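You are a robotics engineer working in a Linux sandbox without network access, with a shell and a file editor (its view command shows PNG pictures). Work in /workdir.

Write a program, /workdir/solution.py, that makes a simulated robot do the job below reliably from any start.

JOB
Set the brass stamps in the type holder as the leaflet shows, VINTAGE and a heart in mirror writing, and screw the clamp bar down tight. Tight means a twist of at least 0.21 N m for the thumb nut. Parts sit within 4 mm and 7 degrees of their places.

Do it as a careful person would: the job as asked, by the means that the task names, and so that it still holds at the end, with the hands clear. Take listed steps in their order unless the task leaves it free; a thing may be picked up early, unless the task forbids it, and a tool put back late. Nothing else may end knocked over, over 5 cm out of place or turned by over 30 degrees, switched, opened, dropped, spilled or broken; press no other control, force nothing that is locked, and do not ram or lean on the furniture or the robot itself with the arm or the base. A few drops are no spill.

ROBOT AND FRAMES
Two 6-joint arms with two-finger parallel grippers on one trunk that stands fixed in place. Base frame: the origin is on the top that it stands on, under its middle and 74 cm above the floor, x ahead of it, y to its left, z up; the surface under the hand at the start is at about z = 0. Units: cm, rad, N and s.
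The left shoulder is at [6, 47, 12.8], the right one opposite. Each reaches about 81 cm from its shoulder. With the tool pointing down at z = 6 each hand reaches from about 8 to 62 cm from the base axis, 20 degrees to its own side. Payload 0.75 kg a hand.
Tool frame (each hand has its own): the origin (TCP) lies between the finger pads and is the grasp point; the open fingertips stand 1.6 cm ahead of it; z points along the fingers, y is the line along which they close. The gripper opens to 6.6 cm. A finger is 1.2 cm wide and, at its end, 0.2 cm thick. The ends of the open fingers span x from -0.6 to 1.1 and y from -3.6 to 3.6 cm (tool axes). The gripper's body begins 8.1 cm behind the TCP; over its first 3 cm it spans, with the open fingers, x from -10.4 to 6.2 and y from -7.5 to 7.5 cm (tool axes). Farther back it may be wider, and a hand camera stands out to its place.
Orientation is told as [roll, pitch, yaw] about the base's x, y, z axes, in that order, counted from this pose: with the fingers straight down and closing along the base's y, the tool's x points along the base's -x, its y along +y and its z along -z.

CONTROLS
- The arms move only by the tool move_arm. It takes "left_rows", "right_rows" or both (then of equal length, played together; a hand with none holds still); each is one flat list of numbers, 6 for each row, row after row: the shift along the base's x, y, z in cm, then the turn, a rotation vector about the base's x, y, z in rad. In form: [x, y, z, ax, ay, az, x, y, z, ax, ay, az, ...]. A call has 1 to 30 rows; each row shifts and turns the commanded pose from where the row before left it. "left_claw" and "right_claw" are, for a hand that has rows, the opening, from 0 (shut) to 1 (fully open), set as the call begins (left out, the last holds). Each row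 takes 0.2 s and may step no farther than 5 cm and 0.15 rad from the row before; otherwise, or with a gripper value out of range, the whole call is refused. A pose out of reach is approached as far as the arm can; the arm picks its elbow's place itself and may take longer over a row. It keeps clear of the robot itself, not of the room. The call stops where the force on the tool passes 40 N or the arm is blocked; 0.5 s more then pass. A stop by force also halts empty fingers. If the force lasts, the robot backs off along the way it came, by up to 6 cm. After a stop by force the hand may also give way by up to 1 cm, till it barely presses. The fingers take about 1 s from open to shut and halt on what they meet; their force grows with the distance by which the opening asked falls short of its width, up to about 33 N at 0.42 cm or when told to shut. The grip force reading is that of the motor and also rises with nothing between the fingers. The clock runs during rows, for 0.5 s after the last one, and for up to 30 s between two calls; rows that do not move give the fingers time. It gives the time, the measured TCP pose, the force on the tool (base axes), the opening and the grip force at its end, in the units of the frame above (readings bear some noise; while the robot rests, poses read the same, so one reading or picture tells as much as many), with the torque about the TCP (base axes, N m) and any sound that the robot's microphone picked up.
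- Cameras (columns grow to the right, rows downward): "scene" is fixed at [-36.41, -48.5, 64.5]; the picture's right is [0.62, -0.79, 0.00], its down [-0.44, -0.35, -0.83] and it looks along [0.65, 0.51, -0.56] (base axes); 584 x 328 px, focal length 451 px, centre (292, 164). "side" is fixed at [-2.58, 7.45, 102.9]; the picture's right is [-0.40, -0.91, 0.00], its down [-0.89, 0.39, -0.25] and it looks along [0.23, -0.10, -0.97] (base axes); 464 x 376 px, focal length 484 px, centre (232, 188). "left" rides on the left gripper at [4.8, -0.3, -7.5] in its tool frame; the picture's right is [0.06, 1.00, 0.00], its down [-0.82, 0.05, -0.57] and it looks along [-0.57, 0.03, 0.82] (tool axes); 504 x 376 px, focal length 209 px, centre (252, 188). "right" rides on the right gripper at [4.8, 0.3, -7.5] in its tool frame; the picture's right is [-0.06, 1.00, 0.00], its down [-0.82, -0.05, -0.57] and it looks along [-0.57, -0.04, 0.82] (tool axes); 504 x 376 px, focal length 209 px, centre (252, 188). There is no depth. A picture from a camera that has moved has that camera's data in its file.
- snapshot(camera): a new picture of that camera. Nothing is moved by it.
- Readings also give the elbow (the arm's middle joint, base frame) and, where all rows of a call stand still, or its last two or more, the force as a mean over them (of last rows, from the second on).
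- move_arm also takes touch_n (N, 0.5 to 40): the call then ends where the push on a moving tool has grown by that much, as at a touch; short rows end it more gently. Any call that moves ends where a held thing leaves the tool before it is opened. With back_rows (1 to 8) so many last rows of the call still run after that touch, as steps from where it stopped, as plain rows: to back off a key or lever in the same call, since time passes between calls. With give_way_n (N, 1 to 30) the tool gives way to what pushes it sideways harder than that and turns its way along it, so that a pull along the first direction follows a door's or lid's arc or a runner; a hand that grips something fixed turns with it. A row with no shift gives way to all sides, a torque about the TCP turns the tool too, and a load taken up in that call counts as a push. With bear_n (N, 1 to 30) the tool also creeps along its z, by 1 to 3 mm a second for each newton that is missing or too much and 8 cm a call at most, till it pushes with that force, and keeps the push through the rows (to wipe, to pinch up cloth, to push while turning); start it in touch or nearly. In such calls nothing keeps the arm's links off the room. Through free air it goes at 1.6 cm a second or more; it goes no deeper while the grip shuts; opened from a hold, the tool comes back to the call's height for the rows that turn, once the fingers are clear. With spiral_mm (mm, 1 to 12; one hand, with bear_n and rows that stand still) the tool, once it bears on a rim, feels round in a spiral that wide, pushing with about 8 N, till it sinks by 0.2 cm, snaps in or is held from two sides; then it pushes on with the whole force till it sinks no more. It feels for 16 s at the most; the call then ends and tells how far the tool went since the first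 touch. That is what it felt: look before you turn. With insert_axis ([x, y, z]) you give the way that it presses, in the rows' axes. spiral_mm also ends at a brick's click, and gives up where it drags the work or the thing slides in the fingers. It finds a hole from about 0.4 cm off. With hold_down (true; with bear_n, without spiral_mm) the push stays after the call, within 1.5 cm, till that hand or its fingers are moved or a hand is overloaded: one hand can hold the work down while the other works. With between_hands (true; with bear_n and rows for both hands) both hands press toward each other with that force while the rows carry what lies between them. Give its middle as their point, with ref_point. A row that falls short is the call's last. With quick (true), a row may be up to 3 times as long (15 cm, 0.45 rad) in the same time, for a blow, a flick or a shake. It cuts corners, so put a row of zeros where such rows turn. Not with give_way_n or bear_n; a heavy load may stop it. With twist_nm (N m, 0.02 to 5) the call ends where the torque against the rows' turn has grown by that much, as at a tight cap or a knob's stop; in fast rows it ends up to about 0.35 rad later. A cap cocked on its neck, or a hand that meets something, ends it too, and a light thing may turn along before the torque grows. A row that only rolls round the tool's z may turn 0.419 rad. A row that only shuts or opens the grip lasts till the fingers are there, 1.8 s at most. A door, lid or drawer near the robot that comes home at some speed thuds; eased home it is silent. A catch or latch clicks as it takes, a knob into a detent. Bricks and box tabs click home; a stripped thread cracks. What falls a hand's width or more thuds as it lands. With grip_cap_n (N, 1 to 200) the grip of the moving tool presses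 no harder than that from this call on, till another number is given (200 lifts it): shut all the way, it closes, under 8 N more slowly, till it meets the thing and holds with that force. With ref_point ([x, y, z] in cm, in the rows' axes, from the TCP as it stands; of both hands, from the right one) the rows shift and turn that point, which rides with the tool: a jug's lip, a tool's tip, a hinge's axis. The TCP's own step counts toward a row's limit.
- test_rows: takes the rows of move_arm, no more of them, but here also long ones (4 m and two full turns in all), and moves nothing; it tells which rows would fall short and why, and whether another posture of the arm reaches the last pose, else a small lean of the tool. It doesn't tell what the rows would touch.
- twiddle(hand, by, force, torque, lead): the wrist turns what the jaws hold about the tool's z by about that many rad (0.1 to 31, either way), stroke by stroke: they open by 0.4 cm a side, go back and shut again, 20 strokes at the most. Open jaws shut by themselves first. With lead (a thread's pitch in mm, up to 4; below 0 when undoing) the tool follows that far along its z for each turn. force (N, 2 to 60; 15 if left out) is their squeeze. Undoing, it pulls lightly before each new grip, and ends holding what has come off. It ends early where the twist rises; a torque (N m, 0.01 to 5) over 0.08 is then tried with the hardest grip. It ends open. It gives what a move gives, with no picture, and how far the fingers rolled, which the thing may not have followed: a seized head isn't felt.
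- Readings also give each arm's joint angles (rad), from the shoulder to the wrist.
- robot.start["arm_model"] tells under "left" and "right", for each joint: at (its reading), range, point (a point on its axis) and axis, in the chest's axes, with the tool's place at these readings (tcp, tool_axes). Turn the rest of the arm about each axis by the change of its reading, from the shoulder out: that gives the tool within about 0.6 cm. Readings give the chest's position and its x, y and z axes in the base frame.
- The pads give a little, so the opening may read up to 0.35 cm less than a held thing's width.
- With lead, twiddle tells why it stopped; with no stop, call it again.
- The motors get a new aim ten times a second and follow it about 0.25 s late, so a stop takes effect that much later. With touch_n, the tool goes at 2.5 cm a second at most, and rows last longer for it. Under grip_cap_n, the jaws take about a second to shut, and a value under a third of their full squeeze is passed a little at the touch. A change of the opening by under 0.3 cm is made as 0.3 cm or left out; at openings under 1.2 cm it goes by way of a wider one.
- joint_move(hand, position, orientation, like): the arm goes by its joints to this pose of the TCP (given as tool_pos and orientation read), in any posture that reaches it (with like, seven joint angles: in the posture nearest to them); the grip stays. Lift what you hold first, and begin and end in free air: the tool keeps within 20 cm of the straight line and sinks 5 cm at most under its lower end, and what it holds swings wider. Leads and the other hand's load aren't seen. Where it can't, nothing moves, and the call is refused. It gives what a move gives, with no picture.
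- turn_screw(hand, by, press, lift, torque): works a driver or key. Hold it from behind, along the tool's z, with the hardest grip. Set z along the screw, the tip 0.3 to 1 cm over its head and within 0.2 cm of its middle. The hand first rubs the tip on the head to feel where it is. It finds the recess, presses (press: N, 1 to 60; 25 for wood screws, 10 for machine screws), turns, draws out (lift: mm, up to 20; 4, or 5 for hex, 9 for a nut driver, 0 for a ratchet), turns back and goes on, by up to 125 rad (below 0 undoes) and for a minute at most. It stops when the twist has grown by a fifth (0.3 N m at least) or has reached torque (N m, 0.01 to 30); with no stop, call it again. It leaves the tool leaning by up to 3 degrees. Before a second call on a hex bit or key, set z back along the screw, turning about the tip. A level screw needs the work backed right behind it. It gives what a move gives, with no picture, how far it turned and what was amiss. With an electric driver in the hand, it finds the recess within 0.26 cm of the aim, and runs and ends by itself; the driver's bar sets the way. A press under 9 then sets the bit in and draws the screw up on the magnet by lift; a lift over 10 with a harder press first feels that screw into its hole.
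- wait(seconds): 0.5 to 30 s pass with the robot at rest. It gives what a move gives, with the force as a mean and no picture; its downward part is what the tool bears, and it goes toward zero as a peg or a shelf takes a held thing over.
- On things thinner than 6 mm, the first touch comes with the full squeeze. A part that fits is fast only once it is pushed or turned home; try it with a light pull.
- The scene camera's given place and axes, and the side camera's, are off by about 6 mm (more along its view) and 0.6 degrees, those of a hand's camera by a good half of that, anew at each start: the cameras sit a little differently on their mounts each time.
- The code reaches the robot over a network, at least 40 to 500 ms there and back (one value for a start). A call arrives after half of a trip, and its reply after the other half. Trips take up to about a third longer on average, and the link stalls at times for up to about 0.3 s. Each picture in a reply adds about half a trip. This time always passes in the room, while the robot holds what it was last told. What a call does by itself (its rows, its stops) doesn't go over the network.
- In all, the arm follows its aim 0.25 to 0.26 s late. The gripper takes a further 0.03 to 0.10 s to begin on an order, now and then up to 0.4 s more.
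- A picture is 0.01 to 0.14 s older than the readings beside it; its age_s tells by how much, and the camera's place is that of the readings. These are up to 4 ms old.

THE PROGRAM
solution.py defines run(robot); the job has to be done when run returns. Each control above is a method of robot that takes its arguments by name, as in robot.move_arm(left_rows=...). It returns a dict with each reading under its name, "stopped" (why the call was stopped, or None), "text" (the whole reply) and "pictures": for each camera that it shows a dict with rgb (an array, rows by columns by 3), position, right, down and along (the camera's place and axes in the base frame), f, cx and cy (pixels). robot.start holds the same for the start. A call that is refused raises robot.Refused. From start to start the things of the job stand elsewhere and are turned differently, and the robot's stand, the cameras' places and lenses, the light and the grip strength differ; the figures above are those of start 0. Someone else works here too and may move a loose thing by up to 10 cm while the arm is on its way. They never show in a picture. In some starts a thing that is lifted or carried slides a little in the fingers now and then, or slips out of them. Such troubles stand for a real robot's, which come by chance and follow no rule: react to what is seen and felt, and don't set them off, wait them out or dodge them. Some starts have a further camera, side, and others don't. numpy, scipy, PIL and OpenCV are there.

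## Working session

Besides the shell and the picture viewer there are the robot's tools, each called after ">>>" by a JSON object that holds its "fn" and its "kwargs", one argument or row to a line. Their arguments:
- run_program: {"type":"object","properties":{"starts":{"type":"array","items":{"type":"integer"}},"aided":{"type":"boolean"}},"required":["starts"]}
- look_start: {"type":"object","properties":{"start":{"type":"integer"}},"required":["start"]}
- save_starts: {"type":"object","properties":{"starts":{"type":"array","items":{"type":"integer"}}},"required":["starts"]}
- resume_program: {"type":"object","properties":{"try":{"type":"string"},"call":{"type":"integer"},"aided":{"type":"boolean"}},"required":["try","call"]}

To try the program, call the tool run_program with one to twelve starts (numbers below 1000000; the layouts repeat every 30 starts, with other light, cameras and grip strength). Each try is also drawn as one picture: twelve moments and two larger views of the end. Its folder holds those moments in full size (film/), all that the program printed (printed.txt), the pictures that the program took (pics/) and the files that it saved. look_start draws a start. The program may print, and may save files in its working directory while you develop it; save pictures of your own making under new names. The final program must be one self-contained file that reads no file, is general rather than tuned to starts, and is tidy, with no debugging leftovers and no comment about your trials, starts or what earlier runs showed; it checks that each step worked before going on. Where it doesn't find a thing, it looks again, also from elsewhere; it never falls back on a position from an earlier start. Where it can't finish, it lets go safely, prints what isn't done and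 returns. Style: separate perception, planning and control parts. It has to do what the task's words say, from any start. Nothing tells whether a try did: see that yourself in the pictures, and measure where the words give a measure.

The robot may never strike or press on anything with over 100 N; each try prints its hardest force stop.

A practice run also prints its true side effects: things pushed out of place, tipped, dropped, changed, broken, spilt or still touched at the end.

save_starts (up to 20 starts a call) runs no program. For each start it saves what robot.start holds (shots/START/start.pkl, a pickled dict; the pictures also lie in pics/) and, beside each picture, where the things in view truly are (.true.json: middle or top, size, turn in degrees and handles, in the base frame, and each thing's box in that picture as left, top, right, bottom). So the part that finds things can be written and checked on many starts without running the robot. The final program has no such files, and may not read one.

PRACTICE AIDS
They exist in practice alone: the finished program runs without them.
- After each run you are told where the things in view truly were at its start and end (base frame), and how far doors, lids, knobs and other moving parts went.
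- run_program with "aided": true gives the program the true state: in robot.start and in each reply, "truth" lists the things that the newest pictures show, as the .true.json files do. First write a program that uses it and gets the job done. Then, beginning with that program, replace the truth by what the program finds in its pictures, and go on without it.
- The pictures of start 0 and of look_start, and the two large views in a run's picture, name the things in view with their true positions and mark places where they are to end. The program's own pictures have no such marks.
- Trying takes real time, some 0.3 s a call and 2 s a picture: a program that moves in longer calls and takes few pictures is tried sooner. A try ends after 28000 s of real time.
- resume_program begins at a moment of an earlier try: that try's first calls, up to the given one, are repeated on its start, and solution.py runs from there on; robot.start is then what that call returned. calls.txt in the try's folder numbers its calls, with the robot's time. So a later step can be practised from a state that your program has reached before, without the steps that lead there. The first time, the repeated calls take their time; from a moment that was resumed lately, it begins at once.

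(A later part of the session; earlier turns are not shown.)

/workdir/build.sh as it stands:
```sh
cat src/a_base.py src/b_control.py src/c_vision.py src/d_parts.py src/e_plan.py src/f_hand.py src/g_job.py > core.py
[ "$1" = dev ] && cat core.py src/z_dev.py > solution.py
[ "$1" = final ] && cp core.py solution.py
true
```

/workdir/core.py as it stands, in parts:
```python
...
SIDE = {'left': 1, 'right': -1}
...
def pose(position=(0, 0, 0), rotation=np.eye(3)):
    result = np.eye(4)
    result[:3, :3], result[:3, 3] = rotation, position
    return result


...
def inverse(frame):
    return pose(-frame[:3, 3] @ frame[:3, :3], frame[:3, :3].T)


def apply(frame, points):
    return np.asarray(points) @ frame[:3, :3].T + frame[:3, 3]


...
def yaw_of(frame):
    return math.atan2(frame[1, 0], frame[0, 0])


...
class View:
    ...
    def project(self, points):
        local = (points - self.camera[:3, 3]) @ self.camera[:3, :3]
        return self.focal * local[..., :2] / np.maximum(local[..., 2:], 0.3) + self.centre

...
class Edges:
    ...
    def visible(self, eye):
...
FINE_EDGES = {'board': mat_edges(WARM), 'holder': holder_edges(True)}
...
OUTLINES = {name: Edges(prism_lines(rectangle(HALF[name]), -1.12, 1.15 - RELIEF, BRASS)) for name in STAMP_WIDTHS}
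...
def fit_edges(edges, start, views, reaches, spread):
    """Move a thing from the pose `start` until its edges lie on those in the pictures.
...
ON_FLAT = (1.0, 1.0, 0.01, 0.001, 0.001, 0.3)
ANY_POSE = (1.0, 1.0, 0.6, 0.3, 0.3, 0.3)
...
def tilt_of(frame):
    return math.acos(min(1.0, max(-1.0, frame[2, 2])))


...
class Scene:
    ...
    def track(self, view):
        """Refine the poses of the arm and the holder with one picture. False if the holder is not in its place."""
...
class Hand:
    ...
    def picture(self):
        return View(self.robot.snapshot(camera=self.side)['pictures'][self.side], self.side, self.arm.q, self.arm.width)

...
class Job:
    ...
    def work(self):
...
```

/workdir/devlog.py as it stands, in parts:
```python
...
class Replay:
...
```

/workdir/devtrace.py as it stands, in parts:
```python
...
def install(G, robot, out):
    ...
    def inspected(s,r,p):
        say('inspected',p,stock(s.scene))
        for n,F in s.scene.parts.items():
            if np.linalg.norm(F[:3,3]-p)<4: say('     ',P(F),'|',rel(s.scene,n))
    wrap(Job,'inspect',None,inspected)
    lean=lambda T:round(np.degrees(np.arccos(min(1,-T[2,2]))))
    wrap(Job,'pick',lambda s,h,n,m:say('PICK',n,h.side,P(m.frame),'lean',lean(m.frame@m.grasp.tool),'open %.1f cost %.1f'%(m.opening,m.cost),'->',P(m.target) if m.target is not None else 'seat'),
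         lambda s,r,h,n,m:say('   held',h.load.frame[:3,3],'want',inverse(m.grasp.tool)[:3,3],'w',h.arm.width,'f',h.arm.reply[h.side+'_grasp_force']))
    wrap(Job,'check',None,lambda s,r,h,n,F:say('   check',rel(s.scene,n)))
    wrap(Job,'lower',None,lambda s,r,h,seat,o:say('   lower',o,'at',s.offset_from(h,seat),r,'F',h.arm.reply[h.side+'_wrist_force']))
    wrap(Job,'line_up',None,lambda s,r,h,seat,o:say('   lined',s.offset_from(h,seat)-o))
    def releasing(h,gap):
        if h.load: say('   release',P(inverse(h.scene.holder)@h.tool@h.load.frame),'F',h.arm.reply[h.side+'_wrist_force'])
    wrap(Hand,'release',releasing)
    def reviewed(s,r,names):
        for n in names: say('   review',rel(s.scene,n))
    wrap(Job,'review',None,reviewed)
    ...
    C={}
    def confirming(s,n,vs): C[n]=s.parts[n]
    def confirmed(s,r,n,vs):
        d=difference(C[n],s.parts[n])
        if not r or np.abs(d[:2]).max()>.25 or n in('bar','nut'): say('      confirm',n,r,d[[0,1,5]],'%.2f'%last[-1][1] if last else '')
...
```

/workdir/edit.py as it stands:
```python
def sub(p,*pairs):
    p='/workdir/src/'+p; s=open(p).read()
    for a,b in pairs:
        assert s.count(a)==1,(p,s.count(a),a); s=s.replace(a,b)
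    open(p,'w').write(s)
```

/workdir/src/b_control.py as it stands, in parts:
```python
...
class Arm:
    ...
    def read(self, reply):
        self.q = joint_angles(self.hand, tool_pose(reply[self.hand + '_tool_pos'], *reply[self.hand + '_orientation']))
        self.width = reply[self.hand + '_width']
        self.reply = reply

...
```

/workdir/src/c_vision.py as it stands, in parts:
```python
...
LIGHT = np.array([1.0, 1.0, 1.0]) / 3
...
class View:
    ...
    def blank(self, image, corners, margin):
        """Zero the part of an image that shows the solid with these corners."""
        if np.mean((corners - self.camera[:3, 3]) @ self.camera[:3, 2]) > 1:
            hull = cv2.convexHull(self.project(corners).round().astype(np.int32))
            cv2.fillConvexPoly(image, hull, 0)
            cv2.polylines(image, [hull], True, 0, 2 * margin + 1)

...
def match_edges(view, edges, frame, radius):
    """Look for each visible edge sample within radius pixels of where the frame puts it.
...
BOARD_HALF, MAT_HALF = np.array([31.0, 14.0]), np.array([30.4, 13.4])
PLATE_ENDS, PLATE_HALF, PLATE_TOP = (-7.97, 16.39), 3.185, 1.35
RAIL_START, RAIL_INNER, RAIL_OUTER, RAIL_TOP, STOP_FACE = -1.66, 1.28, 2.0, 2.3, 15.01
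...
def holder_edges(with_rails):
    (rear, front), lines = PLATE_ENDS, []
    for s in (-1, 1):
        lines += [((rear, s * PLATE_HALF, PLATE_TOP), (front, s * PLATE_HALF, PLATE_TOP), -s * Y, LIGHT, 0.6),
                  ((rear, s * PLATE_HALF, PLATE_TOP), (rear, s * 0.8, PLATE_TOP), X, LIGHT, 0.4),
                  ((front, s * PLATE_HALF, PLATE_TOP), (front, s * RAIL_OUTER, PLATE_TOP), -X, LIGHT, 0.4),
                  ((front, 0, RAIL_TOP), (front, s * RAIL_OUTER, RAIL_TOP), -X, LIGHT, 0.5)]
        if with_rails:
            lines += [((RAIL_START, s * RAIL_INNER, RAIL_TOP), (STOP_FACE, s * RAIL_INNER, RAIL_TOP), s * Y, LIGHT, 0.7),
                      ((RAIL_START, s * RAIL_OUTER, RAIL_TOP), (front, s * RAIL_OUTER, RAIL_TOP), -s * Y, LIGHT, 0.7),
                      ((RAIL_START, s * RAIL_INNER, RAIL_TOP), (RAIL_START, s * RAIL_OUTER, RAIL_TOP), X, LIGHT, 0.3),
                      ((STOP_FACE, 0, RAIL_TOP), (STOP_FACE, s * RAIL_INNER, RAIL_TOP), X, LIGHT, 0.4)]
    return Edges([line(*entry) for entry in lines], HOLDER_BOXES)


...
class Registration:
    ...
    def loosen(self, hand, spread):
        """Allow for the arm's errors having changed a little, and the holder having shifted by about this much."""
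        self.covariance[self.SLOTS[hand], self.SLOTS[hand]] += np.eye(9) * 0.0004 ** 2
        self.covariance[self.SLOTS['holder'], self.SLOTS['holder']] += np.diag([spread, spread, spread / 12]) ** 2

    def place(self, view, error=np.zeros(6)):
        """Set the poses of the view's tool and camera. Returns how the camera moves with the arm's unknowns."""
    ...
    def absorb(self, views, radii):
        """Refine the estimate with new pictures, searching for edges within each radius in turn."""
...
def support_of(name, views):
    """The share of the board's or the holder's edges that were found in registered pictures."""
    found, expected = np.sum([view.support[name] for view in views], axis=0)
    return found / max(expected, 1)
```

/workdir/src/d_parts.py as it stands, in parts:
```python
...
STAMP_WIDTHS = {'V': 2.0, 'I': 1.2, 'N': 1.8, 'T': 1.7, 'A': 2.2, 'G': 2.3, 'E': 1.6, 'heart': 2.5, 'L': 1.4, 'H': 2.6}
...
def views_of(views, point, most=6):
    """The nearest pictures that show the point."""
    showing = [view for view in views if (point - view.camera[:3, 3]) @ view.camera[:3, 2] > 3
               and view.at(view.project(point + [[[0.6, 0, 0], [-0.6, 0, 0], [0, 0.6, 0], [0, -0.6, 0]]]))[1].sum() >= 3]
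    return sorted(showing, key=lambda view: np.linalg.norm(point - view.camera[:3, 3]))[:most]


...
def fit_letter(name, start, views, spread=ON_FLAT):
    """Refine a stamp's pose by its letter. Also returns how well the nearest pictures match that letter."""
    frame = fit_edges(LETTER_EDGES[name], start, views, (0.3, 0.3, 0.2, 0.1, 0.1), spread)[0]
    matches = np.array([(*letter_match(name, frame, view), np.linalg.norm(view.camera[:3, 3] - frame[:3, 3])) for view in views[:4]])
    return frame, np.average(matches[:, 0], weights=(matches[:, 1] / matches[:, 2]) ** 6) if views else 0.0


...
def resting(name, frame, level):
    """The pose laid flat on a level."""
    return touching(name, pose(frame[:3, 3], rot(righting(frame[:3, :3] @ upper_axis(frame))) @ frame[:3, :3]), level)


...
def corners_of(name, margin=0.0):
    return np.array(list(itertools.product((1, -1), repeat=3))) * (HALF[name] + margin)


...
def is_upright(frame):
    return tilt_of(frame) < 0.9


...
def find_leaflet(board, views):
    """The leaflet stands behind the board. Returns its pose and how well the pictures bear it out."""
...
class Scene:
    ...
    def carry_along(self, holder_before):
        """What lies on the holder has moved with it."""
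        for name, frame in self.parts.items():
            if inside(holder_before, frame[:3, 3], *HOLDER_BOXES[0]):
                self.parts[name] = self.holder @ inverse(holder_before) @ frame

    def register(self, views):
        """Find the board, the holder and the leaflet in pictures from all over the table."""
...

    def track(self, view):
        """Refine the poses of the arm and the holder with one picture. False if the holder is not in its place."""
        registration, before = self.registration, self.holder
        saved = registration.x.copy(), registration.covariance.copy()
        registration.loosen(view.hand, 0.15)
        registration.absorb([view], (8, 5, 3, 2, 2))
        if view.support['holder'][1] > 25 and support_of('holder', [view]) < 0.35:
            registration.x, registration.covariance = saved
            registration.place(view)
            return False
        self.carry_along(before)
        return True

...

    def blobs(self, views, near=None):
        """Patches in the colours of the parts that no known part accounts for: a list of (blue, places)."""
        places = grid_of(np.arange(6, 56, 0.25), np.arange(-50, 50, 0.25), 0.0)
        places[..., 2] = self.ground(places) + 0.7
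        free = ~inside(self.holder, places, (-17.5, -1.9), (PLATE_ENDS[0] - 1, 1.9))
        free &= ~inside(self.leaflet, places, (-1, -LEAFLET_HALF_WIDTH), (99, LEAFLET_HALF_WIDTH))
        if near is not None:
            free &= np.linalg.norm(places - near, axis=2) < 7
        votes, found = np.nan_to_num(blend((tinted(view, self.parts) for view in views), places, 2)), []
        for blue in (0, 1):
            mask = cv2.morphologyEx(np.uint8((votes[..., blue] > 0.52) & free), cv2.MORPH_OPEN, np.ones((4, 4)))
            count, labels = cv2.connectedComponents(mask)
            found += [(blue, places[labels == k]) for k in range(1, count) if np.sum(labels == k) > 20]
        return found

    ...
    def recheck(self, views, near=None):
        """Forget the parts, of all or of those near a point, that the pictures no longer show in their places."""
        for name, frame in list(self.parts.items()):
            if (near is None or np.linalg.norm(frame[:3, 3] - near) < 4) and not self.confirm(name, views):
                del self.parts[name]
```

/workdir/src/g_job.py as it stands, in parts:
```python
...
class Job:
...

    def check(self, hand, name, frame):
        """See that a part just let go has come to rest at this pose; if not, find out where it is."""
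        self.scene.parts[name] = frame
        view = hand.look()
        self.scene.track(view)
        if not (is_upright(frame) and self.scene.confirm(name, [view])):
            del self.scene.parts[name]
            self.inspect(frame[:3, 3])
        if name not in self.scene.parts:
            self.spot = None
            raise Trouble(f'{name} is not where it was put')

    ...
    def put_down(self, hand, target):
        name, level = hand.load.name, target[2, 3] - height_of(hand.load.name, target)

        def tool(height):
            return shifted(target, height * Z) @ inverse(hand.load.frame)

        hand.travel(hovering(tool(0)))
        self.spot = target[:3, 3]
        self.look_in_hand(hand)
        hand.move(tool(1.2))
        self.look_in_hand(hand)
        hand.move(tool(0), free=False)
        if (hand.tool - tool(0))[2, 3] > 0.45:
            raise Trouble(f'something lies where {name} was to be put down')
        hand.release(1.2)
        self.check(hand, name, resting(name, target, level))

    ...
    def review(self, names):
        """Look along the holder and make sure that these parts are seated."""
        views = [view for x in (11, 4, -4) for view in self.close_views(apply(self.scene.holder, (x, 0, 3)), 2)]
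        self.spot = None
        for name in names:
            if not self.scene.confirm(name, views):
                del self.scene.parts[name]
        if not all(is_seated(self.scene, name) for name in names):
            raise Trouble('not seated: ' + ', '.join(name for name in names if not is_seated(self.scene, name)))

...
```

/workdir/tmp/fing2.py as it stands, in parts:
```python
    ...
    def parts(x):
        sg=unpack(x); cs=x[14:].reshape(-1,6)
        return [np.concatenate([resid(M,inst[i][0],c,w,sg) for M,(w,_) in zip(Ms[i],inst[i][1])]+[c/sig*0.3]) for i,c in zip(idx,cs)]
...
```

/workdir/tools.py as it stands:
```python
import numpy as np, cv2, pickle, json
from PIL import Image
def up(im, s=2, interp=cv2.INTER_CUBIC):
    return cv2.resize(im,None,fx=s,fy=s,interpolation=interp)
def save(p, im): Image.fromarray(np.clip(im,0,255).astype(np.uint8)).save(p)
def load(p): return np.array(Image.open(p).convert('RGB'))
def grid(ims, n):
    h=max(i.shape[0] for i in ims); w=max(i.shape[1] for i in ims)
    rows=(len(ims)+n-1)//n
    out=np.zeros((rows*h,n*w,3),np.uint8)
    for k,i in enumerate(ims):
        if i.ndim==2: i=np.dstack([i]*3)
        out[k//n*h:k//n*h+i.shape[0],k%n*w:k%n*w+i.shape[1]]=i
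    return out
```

View /workdir/tmp/a.png

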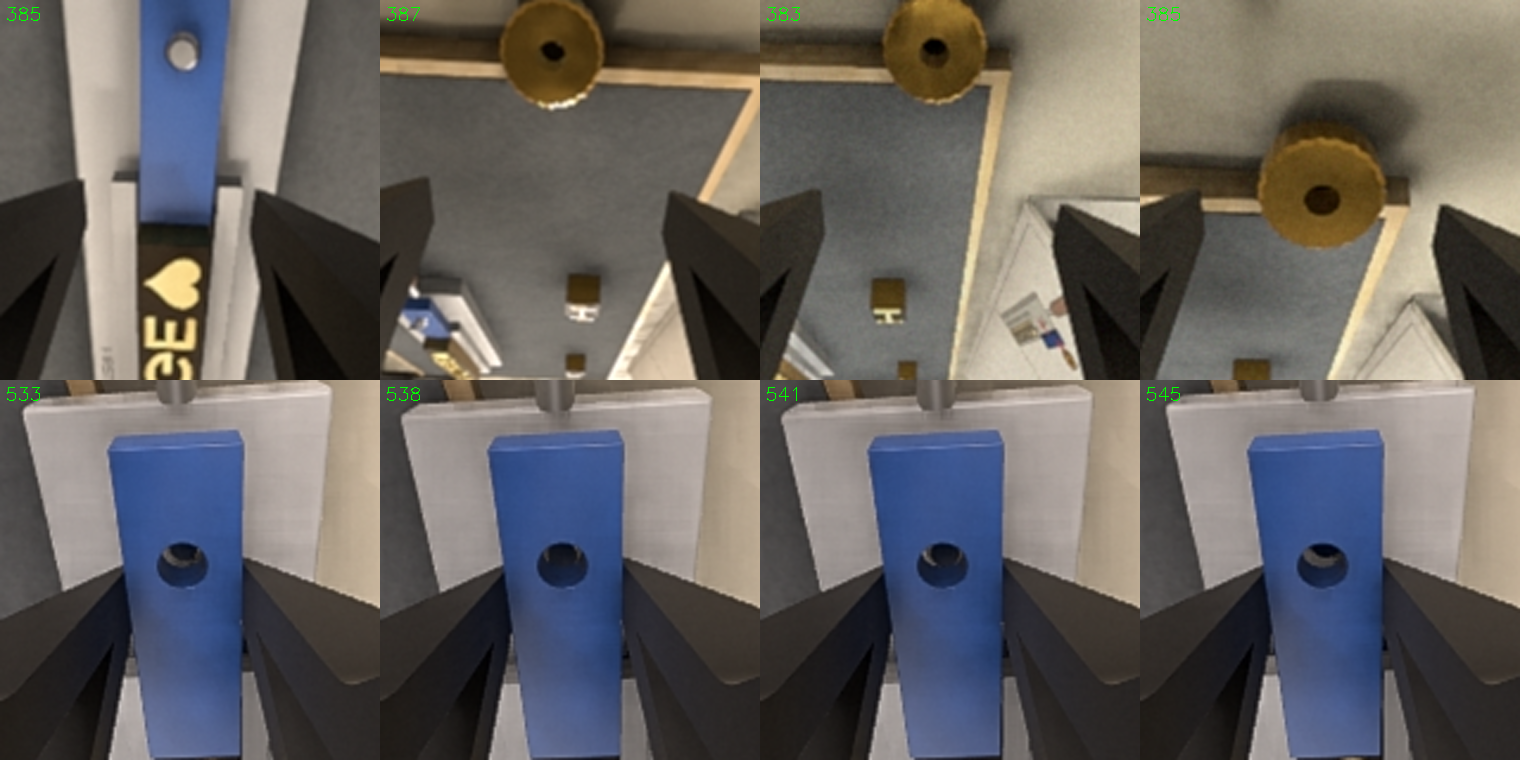

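```bash
cd /workdir && cat > dev.py <<'E'
"""dev: state of a logged run at a call, using the run's own solution.py; plus drawing helpers"""
import sys, importlib.util, numpy as np, cv2, pickle, os
sys.path.insert(0,'/workdir')
import core, devlog, devtrace
from tools import *
np.set_printoptions(precision=2,suppress=True,linewidth=200)
def events(folder, stop=None):
    """replays with the run's own code; returns list of (call, method, scene copy before, args) for scene methods, cached"""
    import copy
    spec=importlib.util.spec_from_file_location('old',folder+'/solution.py'); old=importlib.util.module_from_spec(spec); spec.loader.exec_module(old)
    old.print=lambda *a:None
    robot=devlog.Replay(folder,stop); job=old.Job(robot); ev=[]; depth=[0]
    def fresh(o):
        if isinstance(o,list): return [fresh(x) for x in o]
        if type(o).__name__ in('View','Scene','Registration','Load'):
            n=getattr(core,type(o).__name__); r=n.__new__(n); r.__dict__.update({k:(v if k=='rgb' else fresh(v)) for k,v in o.__dict__.items()}); return r
        return copy.copy(o) if isinstance(o,(dict,np.ndarray)) else o
    def wrap(cls,name):
        f=getattr(cls,name)
        def g(s,*a,**k):
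            e=[robot.i,name,fresh(s),fresh(list(a)),k,None]
            if not depth[0]: ev.append(e)
            depth[0]+=1
            try: e[5]=f(s,*a,**k)
            finally: depth[0]-=1
            return e[5]
        setattr(cls,name,g)
    for n in('confirm','track','identify','register','recheck'): wrap(old.Scene,n)
    wrap(old.Load,'follow')
    try: job.work()
    except devlog.End: pass
    return ev, robot
def truth_at(robot,call):
    T={}
    for e in [robot.start]+[l[2] for l in robot.log[:call]]:
        for t in e.get('truth') or []: T[t['name']]=t
    return T
def overlay(v,c,items,r=40,s=4):
    p0=v.project(np.array(c,float)); M=np.array([[s,0,r*s-s*p0[0]],[0,s,r*s-s*p0[1]]]); im=np.clip(cv2.warpAffine(v.rgb*1.3,M,(2*r*s,2*r*s),flags=cv2.INTER_CUBIC),0,255).astype(np.uint8)
    for E,F,col in items:
        for p in v.project(core.apply(F,E.points[E.visible(core.apply(core.inverse(F),v.camera[:3,3]))])): cv2.circle(im,tuple(((p-p0)*s+r*s).round().astype(int)),1,col,-1)
    return im
P=lambda F:'%s yaw %.0f tilt %.0f'%(F[:3,3],np.degrees(core.yaw_of(F)),np.degrees(core.tilt_of(F)))
E
cat > tmp/d1.py <<'E'
import sys; sys.path.insert(0,'/workdir')
from dev import *; from core import *
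ims=[]
for f,calls in (('runs/014_start31',range(380,410)),('runs/014_start32',range(380,405))):
    ev,robot=events(f,calls[-1])
    for i,n,sc,a,k,r in ev:
        if n=='confirm' and a[0]=='nut' and i in calls:
            F=sc.parts['nut']; v=a[1][0]; G,s=fit_edges(OUTLINES['nut'],F,[v],(0.6, 0.4, 0.3, 0.2, 0.1, 0.1),ON_FLAT); G2,s2=fit_edges(OUTLINES['nut'],F,[v],(0.6, 0.4, 0.3, 0.2, 0.1, 0.1),ANY_POSE)
            t=truth_at(robot,i)['thumb nut']; print(i,r,P(F),F[:3,2],'->',P(G),round(s,2),'free',P(G2),round(s2,2),t['centre'],t['tilt'])
            ims.append(overlay(v,F[:3,3],[(OUTLINES['nut'],F,(0,0,255)),(OUTLINES['nut'],G,(255,0,0))]))
save('tmp/a.png',grid(ims,4))
E
python tmp/d1.py
```

```text
387 False [29.44 29.21  1.31] yaw -91 tilt 34 [0.03 0.56 0.83] -> [29.32 29.36  1.31] yaw -95 tilt 34 0.35 free [29.28 28.66  0.71] yaw -94 tilt 26 0.5 [29.4, 29.0, 1.3] 32
400 True [29.42 29.22  1.32] yaw 108 tilt 34 [0.01 0.56 0.83] -> [29.42 29.21  1.32] yaw 113 tilt 34 0.61 free [29.34 29.09  0.76] yaw 105 tilt 34 0.69 [29.4, 29.0, 1.3] 32
402 True [29.42 29.21  1.32] yaw 113 tilt 34 [-0.04  0.56  0.83] -> [29.45 29.19  1.31] yaw 111 tilt 34 0.65 free [29.42 29.14  1.08] yaw 106 tilt 33 0.72 [29.4, 29.0, 1.3] 32
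383 True [40.62 28.79  1.27] yaw -94 tilt 32 [-0.    0.54  0.84] -> [40.65 28.78  1.27] yaw -90 tilt 32 0.51 free [40.62 28.32  0.73] yaw -87 tilt 27 0.73 [40.5, 29.1, 1.2] 27
385 False [40.65 28.78  1.27] yaw -90 tilt 32 [-0.03  0.53  0.84] -> [40.64 28.82  1.26] yaw -97 tilt 32 0.39 free [40.65 28.53  1.06] yaw -103 tilt 25 0.61 [40.5, 29.1, 1.2] 27
400 True [40.64 28.8   1.26] yaw 78 tilt 32 [0.01 0.53 0.85] -> [40.7  28.81  1.26] yaw 87 tilt 32 0.62 free [40.67 28.76  0.84] yaw 79 tilt 29 0.66 [40.5, 29.1, 1.2] 27
402 True [40.7  28.81  1.26] yaw 87 tilt 32 [-0.06  0.53  0.85] -> [40.69 28.79  1.26] yaw 86 tilt 32 0.62 free [40.67 28.78  1.09] yaw 77 tilt 29 0.68 [40.5, 29.1, 1.2] 27
```

View /workdir/tmp/a.png

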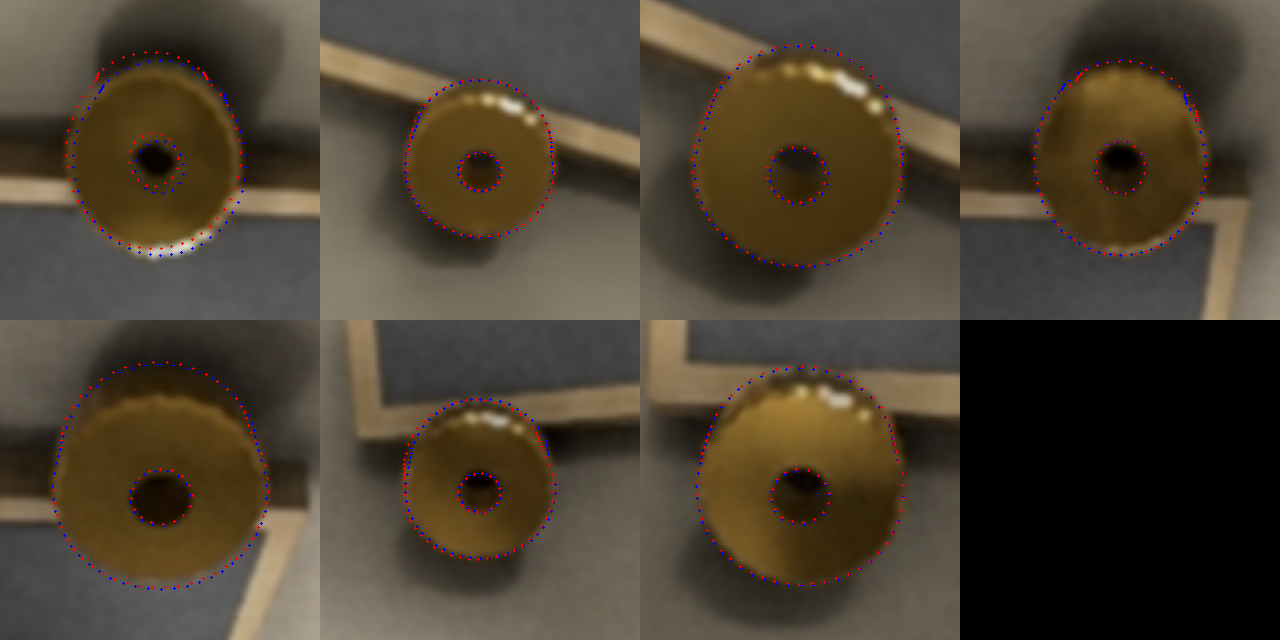

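```bash
cd /workdir && cat > tmp/d2.py <<'E'
import sys; sys.path.insert(0,'/workdir')
from dev import *; from core import *
ims=[]
for f,calls,x in (('runs/014_start35',(530,533,545),-6),('runs/013_start19',(135,146,173),14)):
    ev,robot=events(f,calls[-1]+1)
    for i,n,sc,a,k,r in ev:
        if n=='track' and any(0<=c-i<2 for c in calls):
            v=a[0]; sc.track(v); print(i,v.support,v.error,apply(inverse(sc.holder),v.camera[:3,3]))
            ims.append(overlay(v,apply(sc.holder,(x,0,1.4)),[(FINE_EDGES['holder'],sc.holder,(255,0,0))],r=80,s=3))
save('tmp/a.png',grid(ims,3))
E
python tmp/d2.py
```

```text
533 {'board': (37, 58), 'holder': (107, 155)} [-0.    0.01 -0.   -0.    0.    0.  ] [-9.27  0.38 12.68]
545 {'board': (39, 58), 'holder': (106, 155)} [ 0.01  0.    0.   -0.    0.    0.  ] [-9.19  0.3  12.75]
135 {'board': (23, 27), 'holder': (55, 55)} [ 0.06 -0.   -0.03 -0.   -0.   -0.  ] [ 8.85  0.66 13.11]
146 {'board': (36, 39), 'holder': (85, 93)} [ 0.03 -0.01 -0.02  0.   -0.   -0.  ] [ 9.58  0.4  16.95]
173 {'board': (38, 40), 'holder': (94, 102)} [-0.02  0.01  0.02  0.    0.   -0.  ] [ 6.68  0.23 16.63]
```

View /workdir/tmp/a.png

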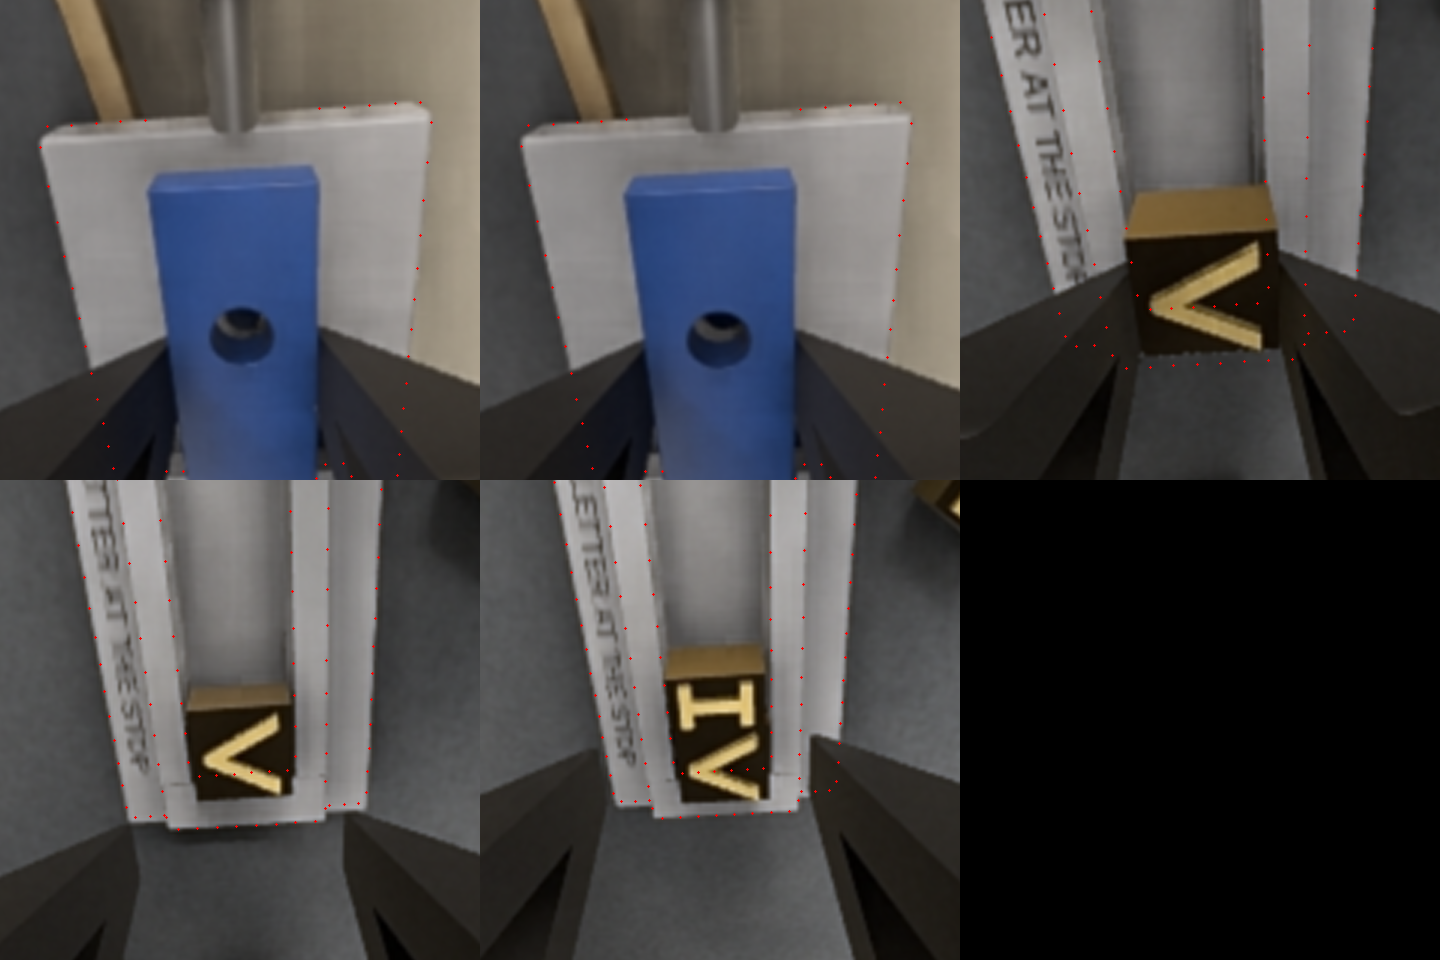

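```bash
cd /workdir && python - <<'E'
from edit import sub
s=open('src/c_vision.py').read()
sub('c_vision.py',(s[s.index("        lines += [((rear, s * PLATE_HALF, PLATE_TOP), (front"):s.index("        if with_rails:")],
'''        for start, end, outward, spacing in (((rear, s * PLATE_HALF), (front, s * PLATE_HALF), s * Y, 0.6),
                                             ((rear, s * PLATE_HALF), (rear, s * 0.8), -X, 0.4),
                                             ((front, s * PLATE_HALF), (front, s * RAIL_OUTER), X, 0.4)):
            lines += [((*start, PLATE_TOP), (*end, PLATE_TOP), -outward, LIGHT, spacing, Z, outward),
                      ((*start, PLATE_FOOT), (*end, PLATE_FOOT), -outward, LIGHT, spacing, outward)]
        lines += [((front, 0, RAIL_TOP), (front, s * RAIL_OUTER, RAIL_TOP), -X, LIGHT, 0.5, Z, X)]
'''),("PLATE_ENDS, PLATE_HALF, PLATE_TOP = (-7.97, 16.39), 3.185, 1.35","PLATE_ENDS, PLATE_HALF, PLATE_FOOT, PLATE_TOP = (-7.97, 16.39), 3.185, 0.1, 1.35"))
s=open('src/d_parts.py').read()
sub('d_parts.py',(s[s.index("    def track(self"):s.index("    def blobs(self")],
'''    def masked(self, view, level):
        """A copy of the view in which the known parts with their middles above a level are masked."""
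        view = copy.copy(view)
        view.free = view.free.copy()
        for name, frame in self.parts.items():
            if frame[2, 3] > level:
                view.blank(view.free, apply(frame, corners_of(name)), 1)
        return view

    def track(self, view):
        """Refine the poses of the arm and the holder with one picture. False if the holder is not in its place."""
        registration, before, bare = self.registration, self.holder, self.masked(view, 0.0)
        saved = registration.x.copy(), registration.covariance.copy()
        registration.loosen(view.hand, 0.08)
        registration.absorb([bare], (8, 5, 3, 2, 2))
        view.support = bare.support
        if bare.support['holder'][1] > 25 and support_of('holder', [bare]) < 0.35:
            registration.x, registration.covariance = saved
            return False
        view.tool, view.camera = bare.tool, bare.camera
        self.carry_along(before)
        return True

    def confirm(self, name, views, strict=False):
        """Check that a part is about where it was, and refine its pose.

        Unless strict, a part in the hand's shadow passes with a poorer match if it has not moved.
        """
        before = self.parts[name]
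        views = views_of(views, before[:3, 3])
        if name in STAMP_WIDTHS and is_upright(before):
            frame, score = fit_letter(name, before, views)
            good, poor = 0.84, 0.6
        else:
            views = [self.masked(view, before[2, 3] + 0.3) for view in views]
            frame, score = fit_edges(OUTLINES[name], before, views, (0.6, 0.4, 0.3, 0.2, 0.1, 0.1), ON_FLAT)
            good, poor = 0.4, 0.2
        found = score > (good if strict or np.linalg.norm((frame - before)[:3, 3]) > 0.3 else poor)
        if found:
            self.parts[name] = frame
        return found

'''),("not self.confirm(name, views):\n                del","not self.confirm(name, views, strict=True):\n                del"))
sub('g_job.py',("if not self.scene.confirm(name, views):","if not self.scene.confirm(name, views, strict=True):"),
("""    def check(self, hand, name, frame):""","""    def check(self, hand, name, frame, strict=False):"""),
("self.scene.confirm(name, [view])):","self.scene.confirm(name, [view], strict)):"),
("self.check(hand, name, resting(name, target, level))","self.check(hand, name, resting(name, target, level), strict=True)"))
E
sed -i 's/def confirming(s,n,vs)/def confirming(s,n,vs,*a,**k)/; s/def confirmed(s,r,n,vs)/def confirmed(s,r,n,vs,*a,**k)/; s/lambda s,r,h,n,F:say/lambda s,r,h,n,F,**k:say/' devtrace.py; sh build.sh
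cat > tmp/d3.py <<'E'
import sys; sys.path.insert(0,'/workdir')
from dev import *; from core import *
import collections
R=collections.defaultdict(list)
for s in (31,34,35,38):
    ev,robot=events(f'runs/014_start{s}',640 if s==35 else 70)
    for i,n,sc,a,k,r in ev:
        if n!='register': continue
        V=a[0]
        if not sc.gains: sc.gains={h:1 for h in SIDE}
        ok=sc.register(V); t=truth_at(robot,i)
        print(s,i,r,ok,'leaflet %.2f'%find_leaflet(sc.board,V)[1],[round(support_of(m,V),2) for m in('board','holder')],P(sc.holder),t['type holder']['centre'],t['type holder']['yaw'])
        E=FINE_EDGES['holder']
        for v in V:
            p,sl,off,_=match_edges(v,E,sc.holder,3); l=apply(inverse(sc.holder),p)
            for q,o in zip(l,off/np.linalg.norm(sl,axis=1)):
                if q[2]<1.4: R[('rear' if q[0]<-7.9 else 'front' if q[0]>16.3 else 'long',round(q[2],1))].append(o)
for k,v in R.items(): print(k,len(v),np.percentile(v,[25,50,75]))
E
python tmp/d3.py; sed -n '1,12p' runs/014_start35/trace.txt | cut -c1-170
```

```text
31 67 True True leaflet 0.60 [np.float64(0.9), np.float64(0.92)] [20.22  0.71  1.12] yaw -89 tilt 0 [20.1, 0.5, 2.6] -89.0
34 67 True True leaflet 0.59 [np.float64(0.85), np.float64(0.94)] [17.35  2.51  1.12] yaw -102 tilt 0 [17.8, 2.7, 2.6] -102.0
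35 67 True True leaflet 0.67 [np.float64(0.85), np.float64(0.94)] [15.25 -9.98  1.12] yaw 79 tilt 0 [14.9, -10.0, 2.6] 78.0
35 137 True True leaflet 0.70 [np.float64(0.82), np.float64(0.95)] [15.21 -9.96  1.12] yaw 79 tilt 0 [14.9, -10.0, 2.6] 78.0
35 616 False False leaflet 0.71 [np.float64(0.89), np.float64(0.11)] [10.97 -9.43  1.12] yaw 89 tilt 0 [14.9, -10.0, 2.6] 78.0
38 67 True True leaflet 0.82 [np.float64(0.97), np.float64(0.91)] [29.92 -7.97  1.12] yaw 94 tilt 0 [29.9, -8.0, 2.6] 93.0
('long', np.float64(0.1)) 915 [0.   0.05 0.26]
('rear', np.float64(0.1)) 115 [-0.    0.01  0.04]
('long', np.float64(1.4)) 1248 [-0.02 -0.    0.01]
('rear', np.float64(1.4)) 168 [-0.11 -0.03 -0.  ]
('front', np.float64(1.4)) 65 [-0.08 -0.04 -0.02]
('front', np.float64(0.1)) 93 [-0.    0.01  0.03]
('long', np.float64(1.3)) 839 [-0.01  0.    0.02]
('rear', np.float64(1.3)) 154 [-0.03 -0.01  0.  ]
('front', np.float64(1.3)) 49 [-0.06 -0.03 -0.01]
  18 survey
  67 survey done: holder [ 15.23 -10.     1.12] yaw 79 tilt 0 sought ['I', 'N', 'bar'] unknown [[31.0, 27.0], [47.0, -29.0], [42.0, -26.0]]
  74       track True {'board': (33, 75), 'holder': (119, 180)} [-0.12 -0.19 -0.  ]
  77 inspected [30.81 27.07  1.48] sought ['I', 'N'] unknown [[47.0, -29.0], [42.0, -26.0]]
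  77       [30.41 26.71  1.64] yaw 129 tilt 0 | bar [39.24 -7.66  0.52] yaw 50 tilt 0 | true [39.   -7.45] z 0.48 yaw 50 tilt 0
  80       track True {'board': (43, 100), 'holder': (169, 176)} [0.04 0.14 0.  ]
  87 inspected [ 47.25 -29.37   0.7 ] sought ['I'] unknown []
  87       [ 46.39 -29.7    1.02] yaw 87 tilt 180 | N [-13.06 -34.56  -0.1 ] yaw 9 tilt 180 | true [-13.1  -34.58] z -0.02 yaw -171 tilt 90
  87 !!!! Setback: not found: I
  87 survey
 137       confirm nut True [-0.04 -0.01  0.05] 0.80
 137       confirm bar True [ 0.03  0.02 -0.  ] 0.82
```

```bash
cd /workdir && wc -l src/* && ls runs | tail -30
```

```text
   133 src/a_base.py
   108 src/b_control.py
   357 src/c_vision.py
   500 src/d_parts.py
   322 src/e_plan.py
    91 src/f_hand.py
   372 src/g_job.py
    21 src/x_ctl.py
    51 src/x_explore.py
   101 src/x_mech.py
    23 src/x_nut.py
    16 src/z_dev.py
  2095 total
004_start0
004_start10
005_start0
005_start1
005_start11
005_start12
005_start15
005_start2
005_start20
005_start23
005_start4
005_start5
005_start8
005_start9
006_start0
007_start3
007_start7
008_start10
008_start19
009_start19
010_start19
011_start19
012_start19
013_start19
014_start30
014_start31
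014_start32
014_start34
014_start35
014_start38
```

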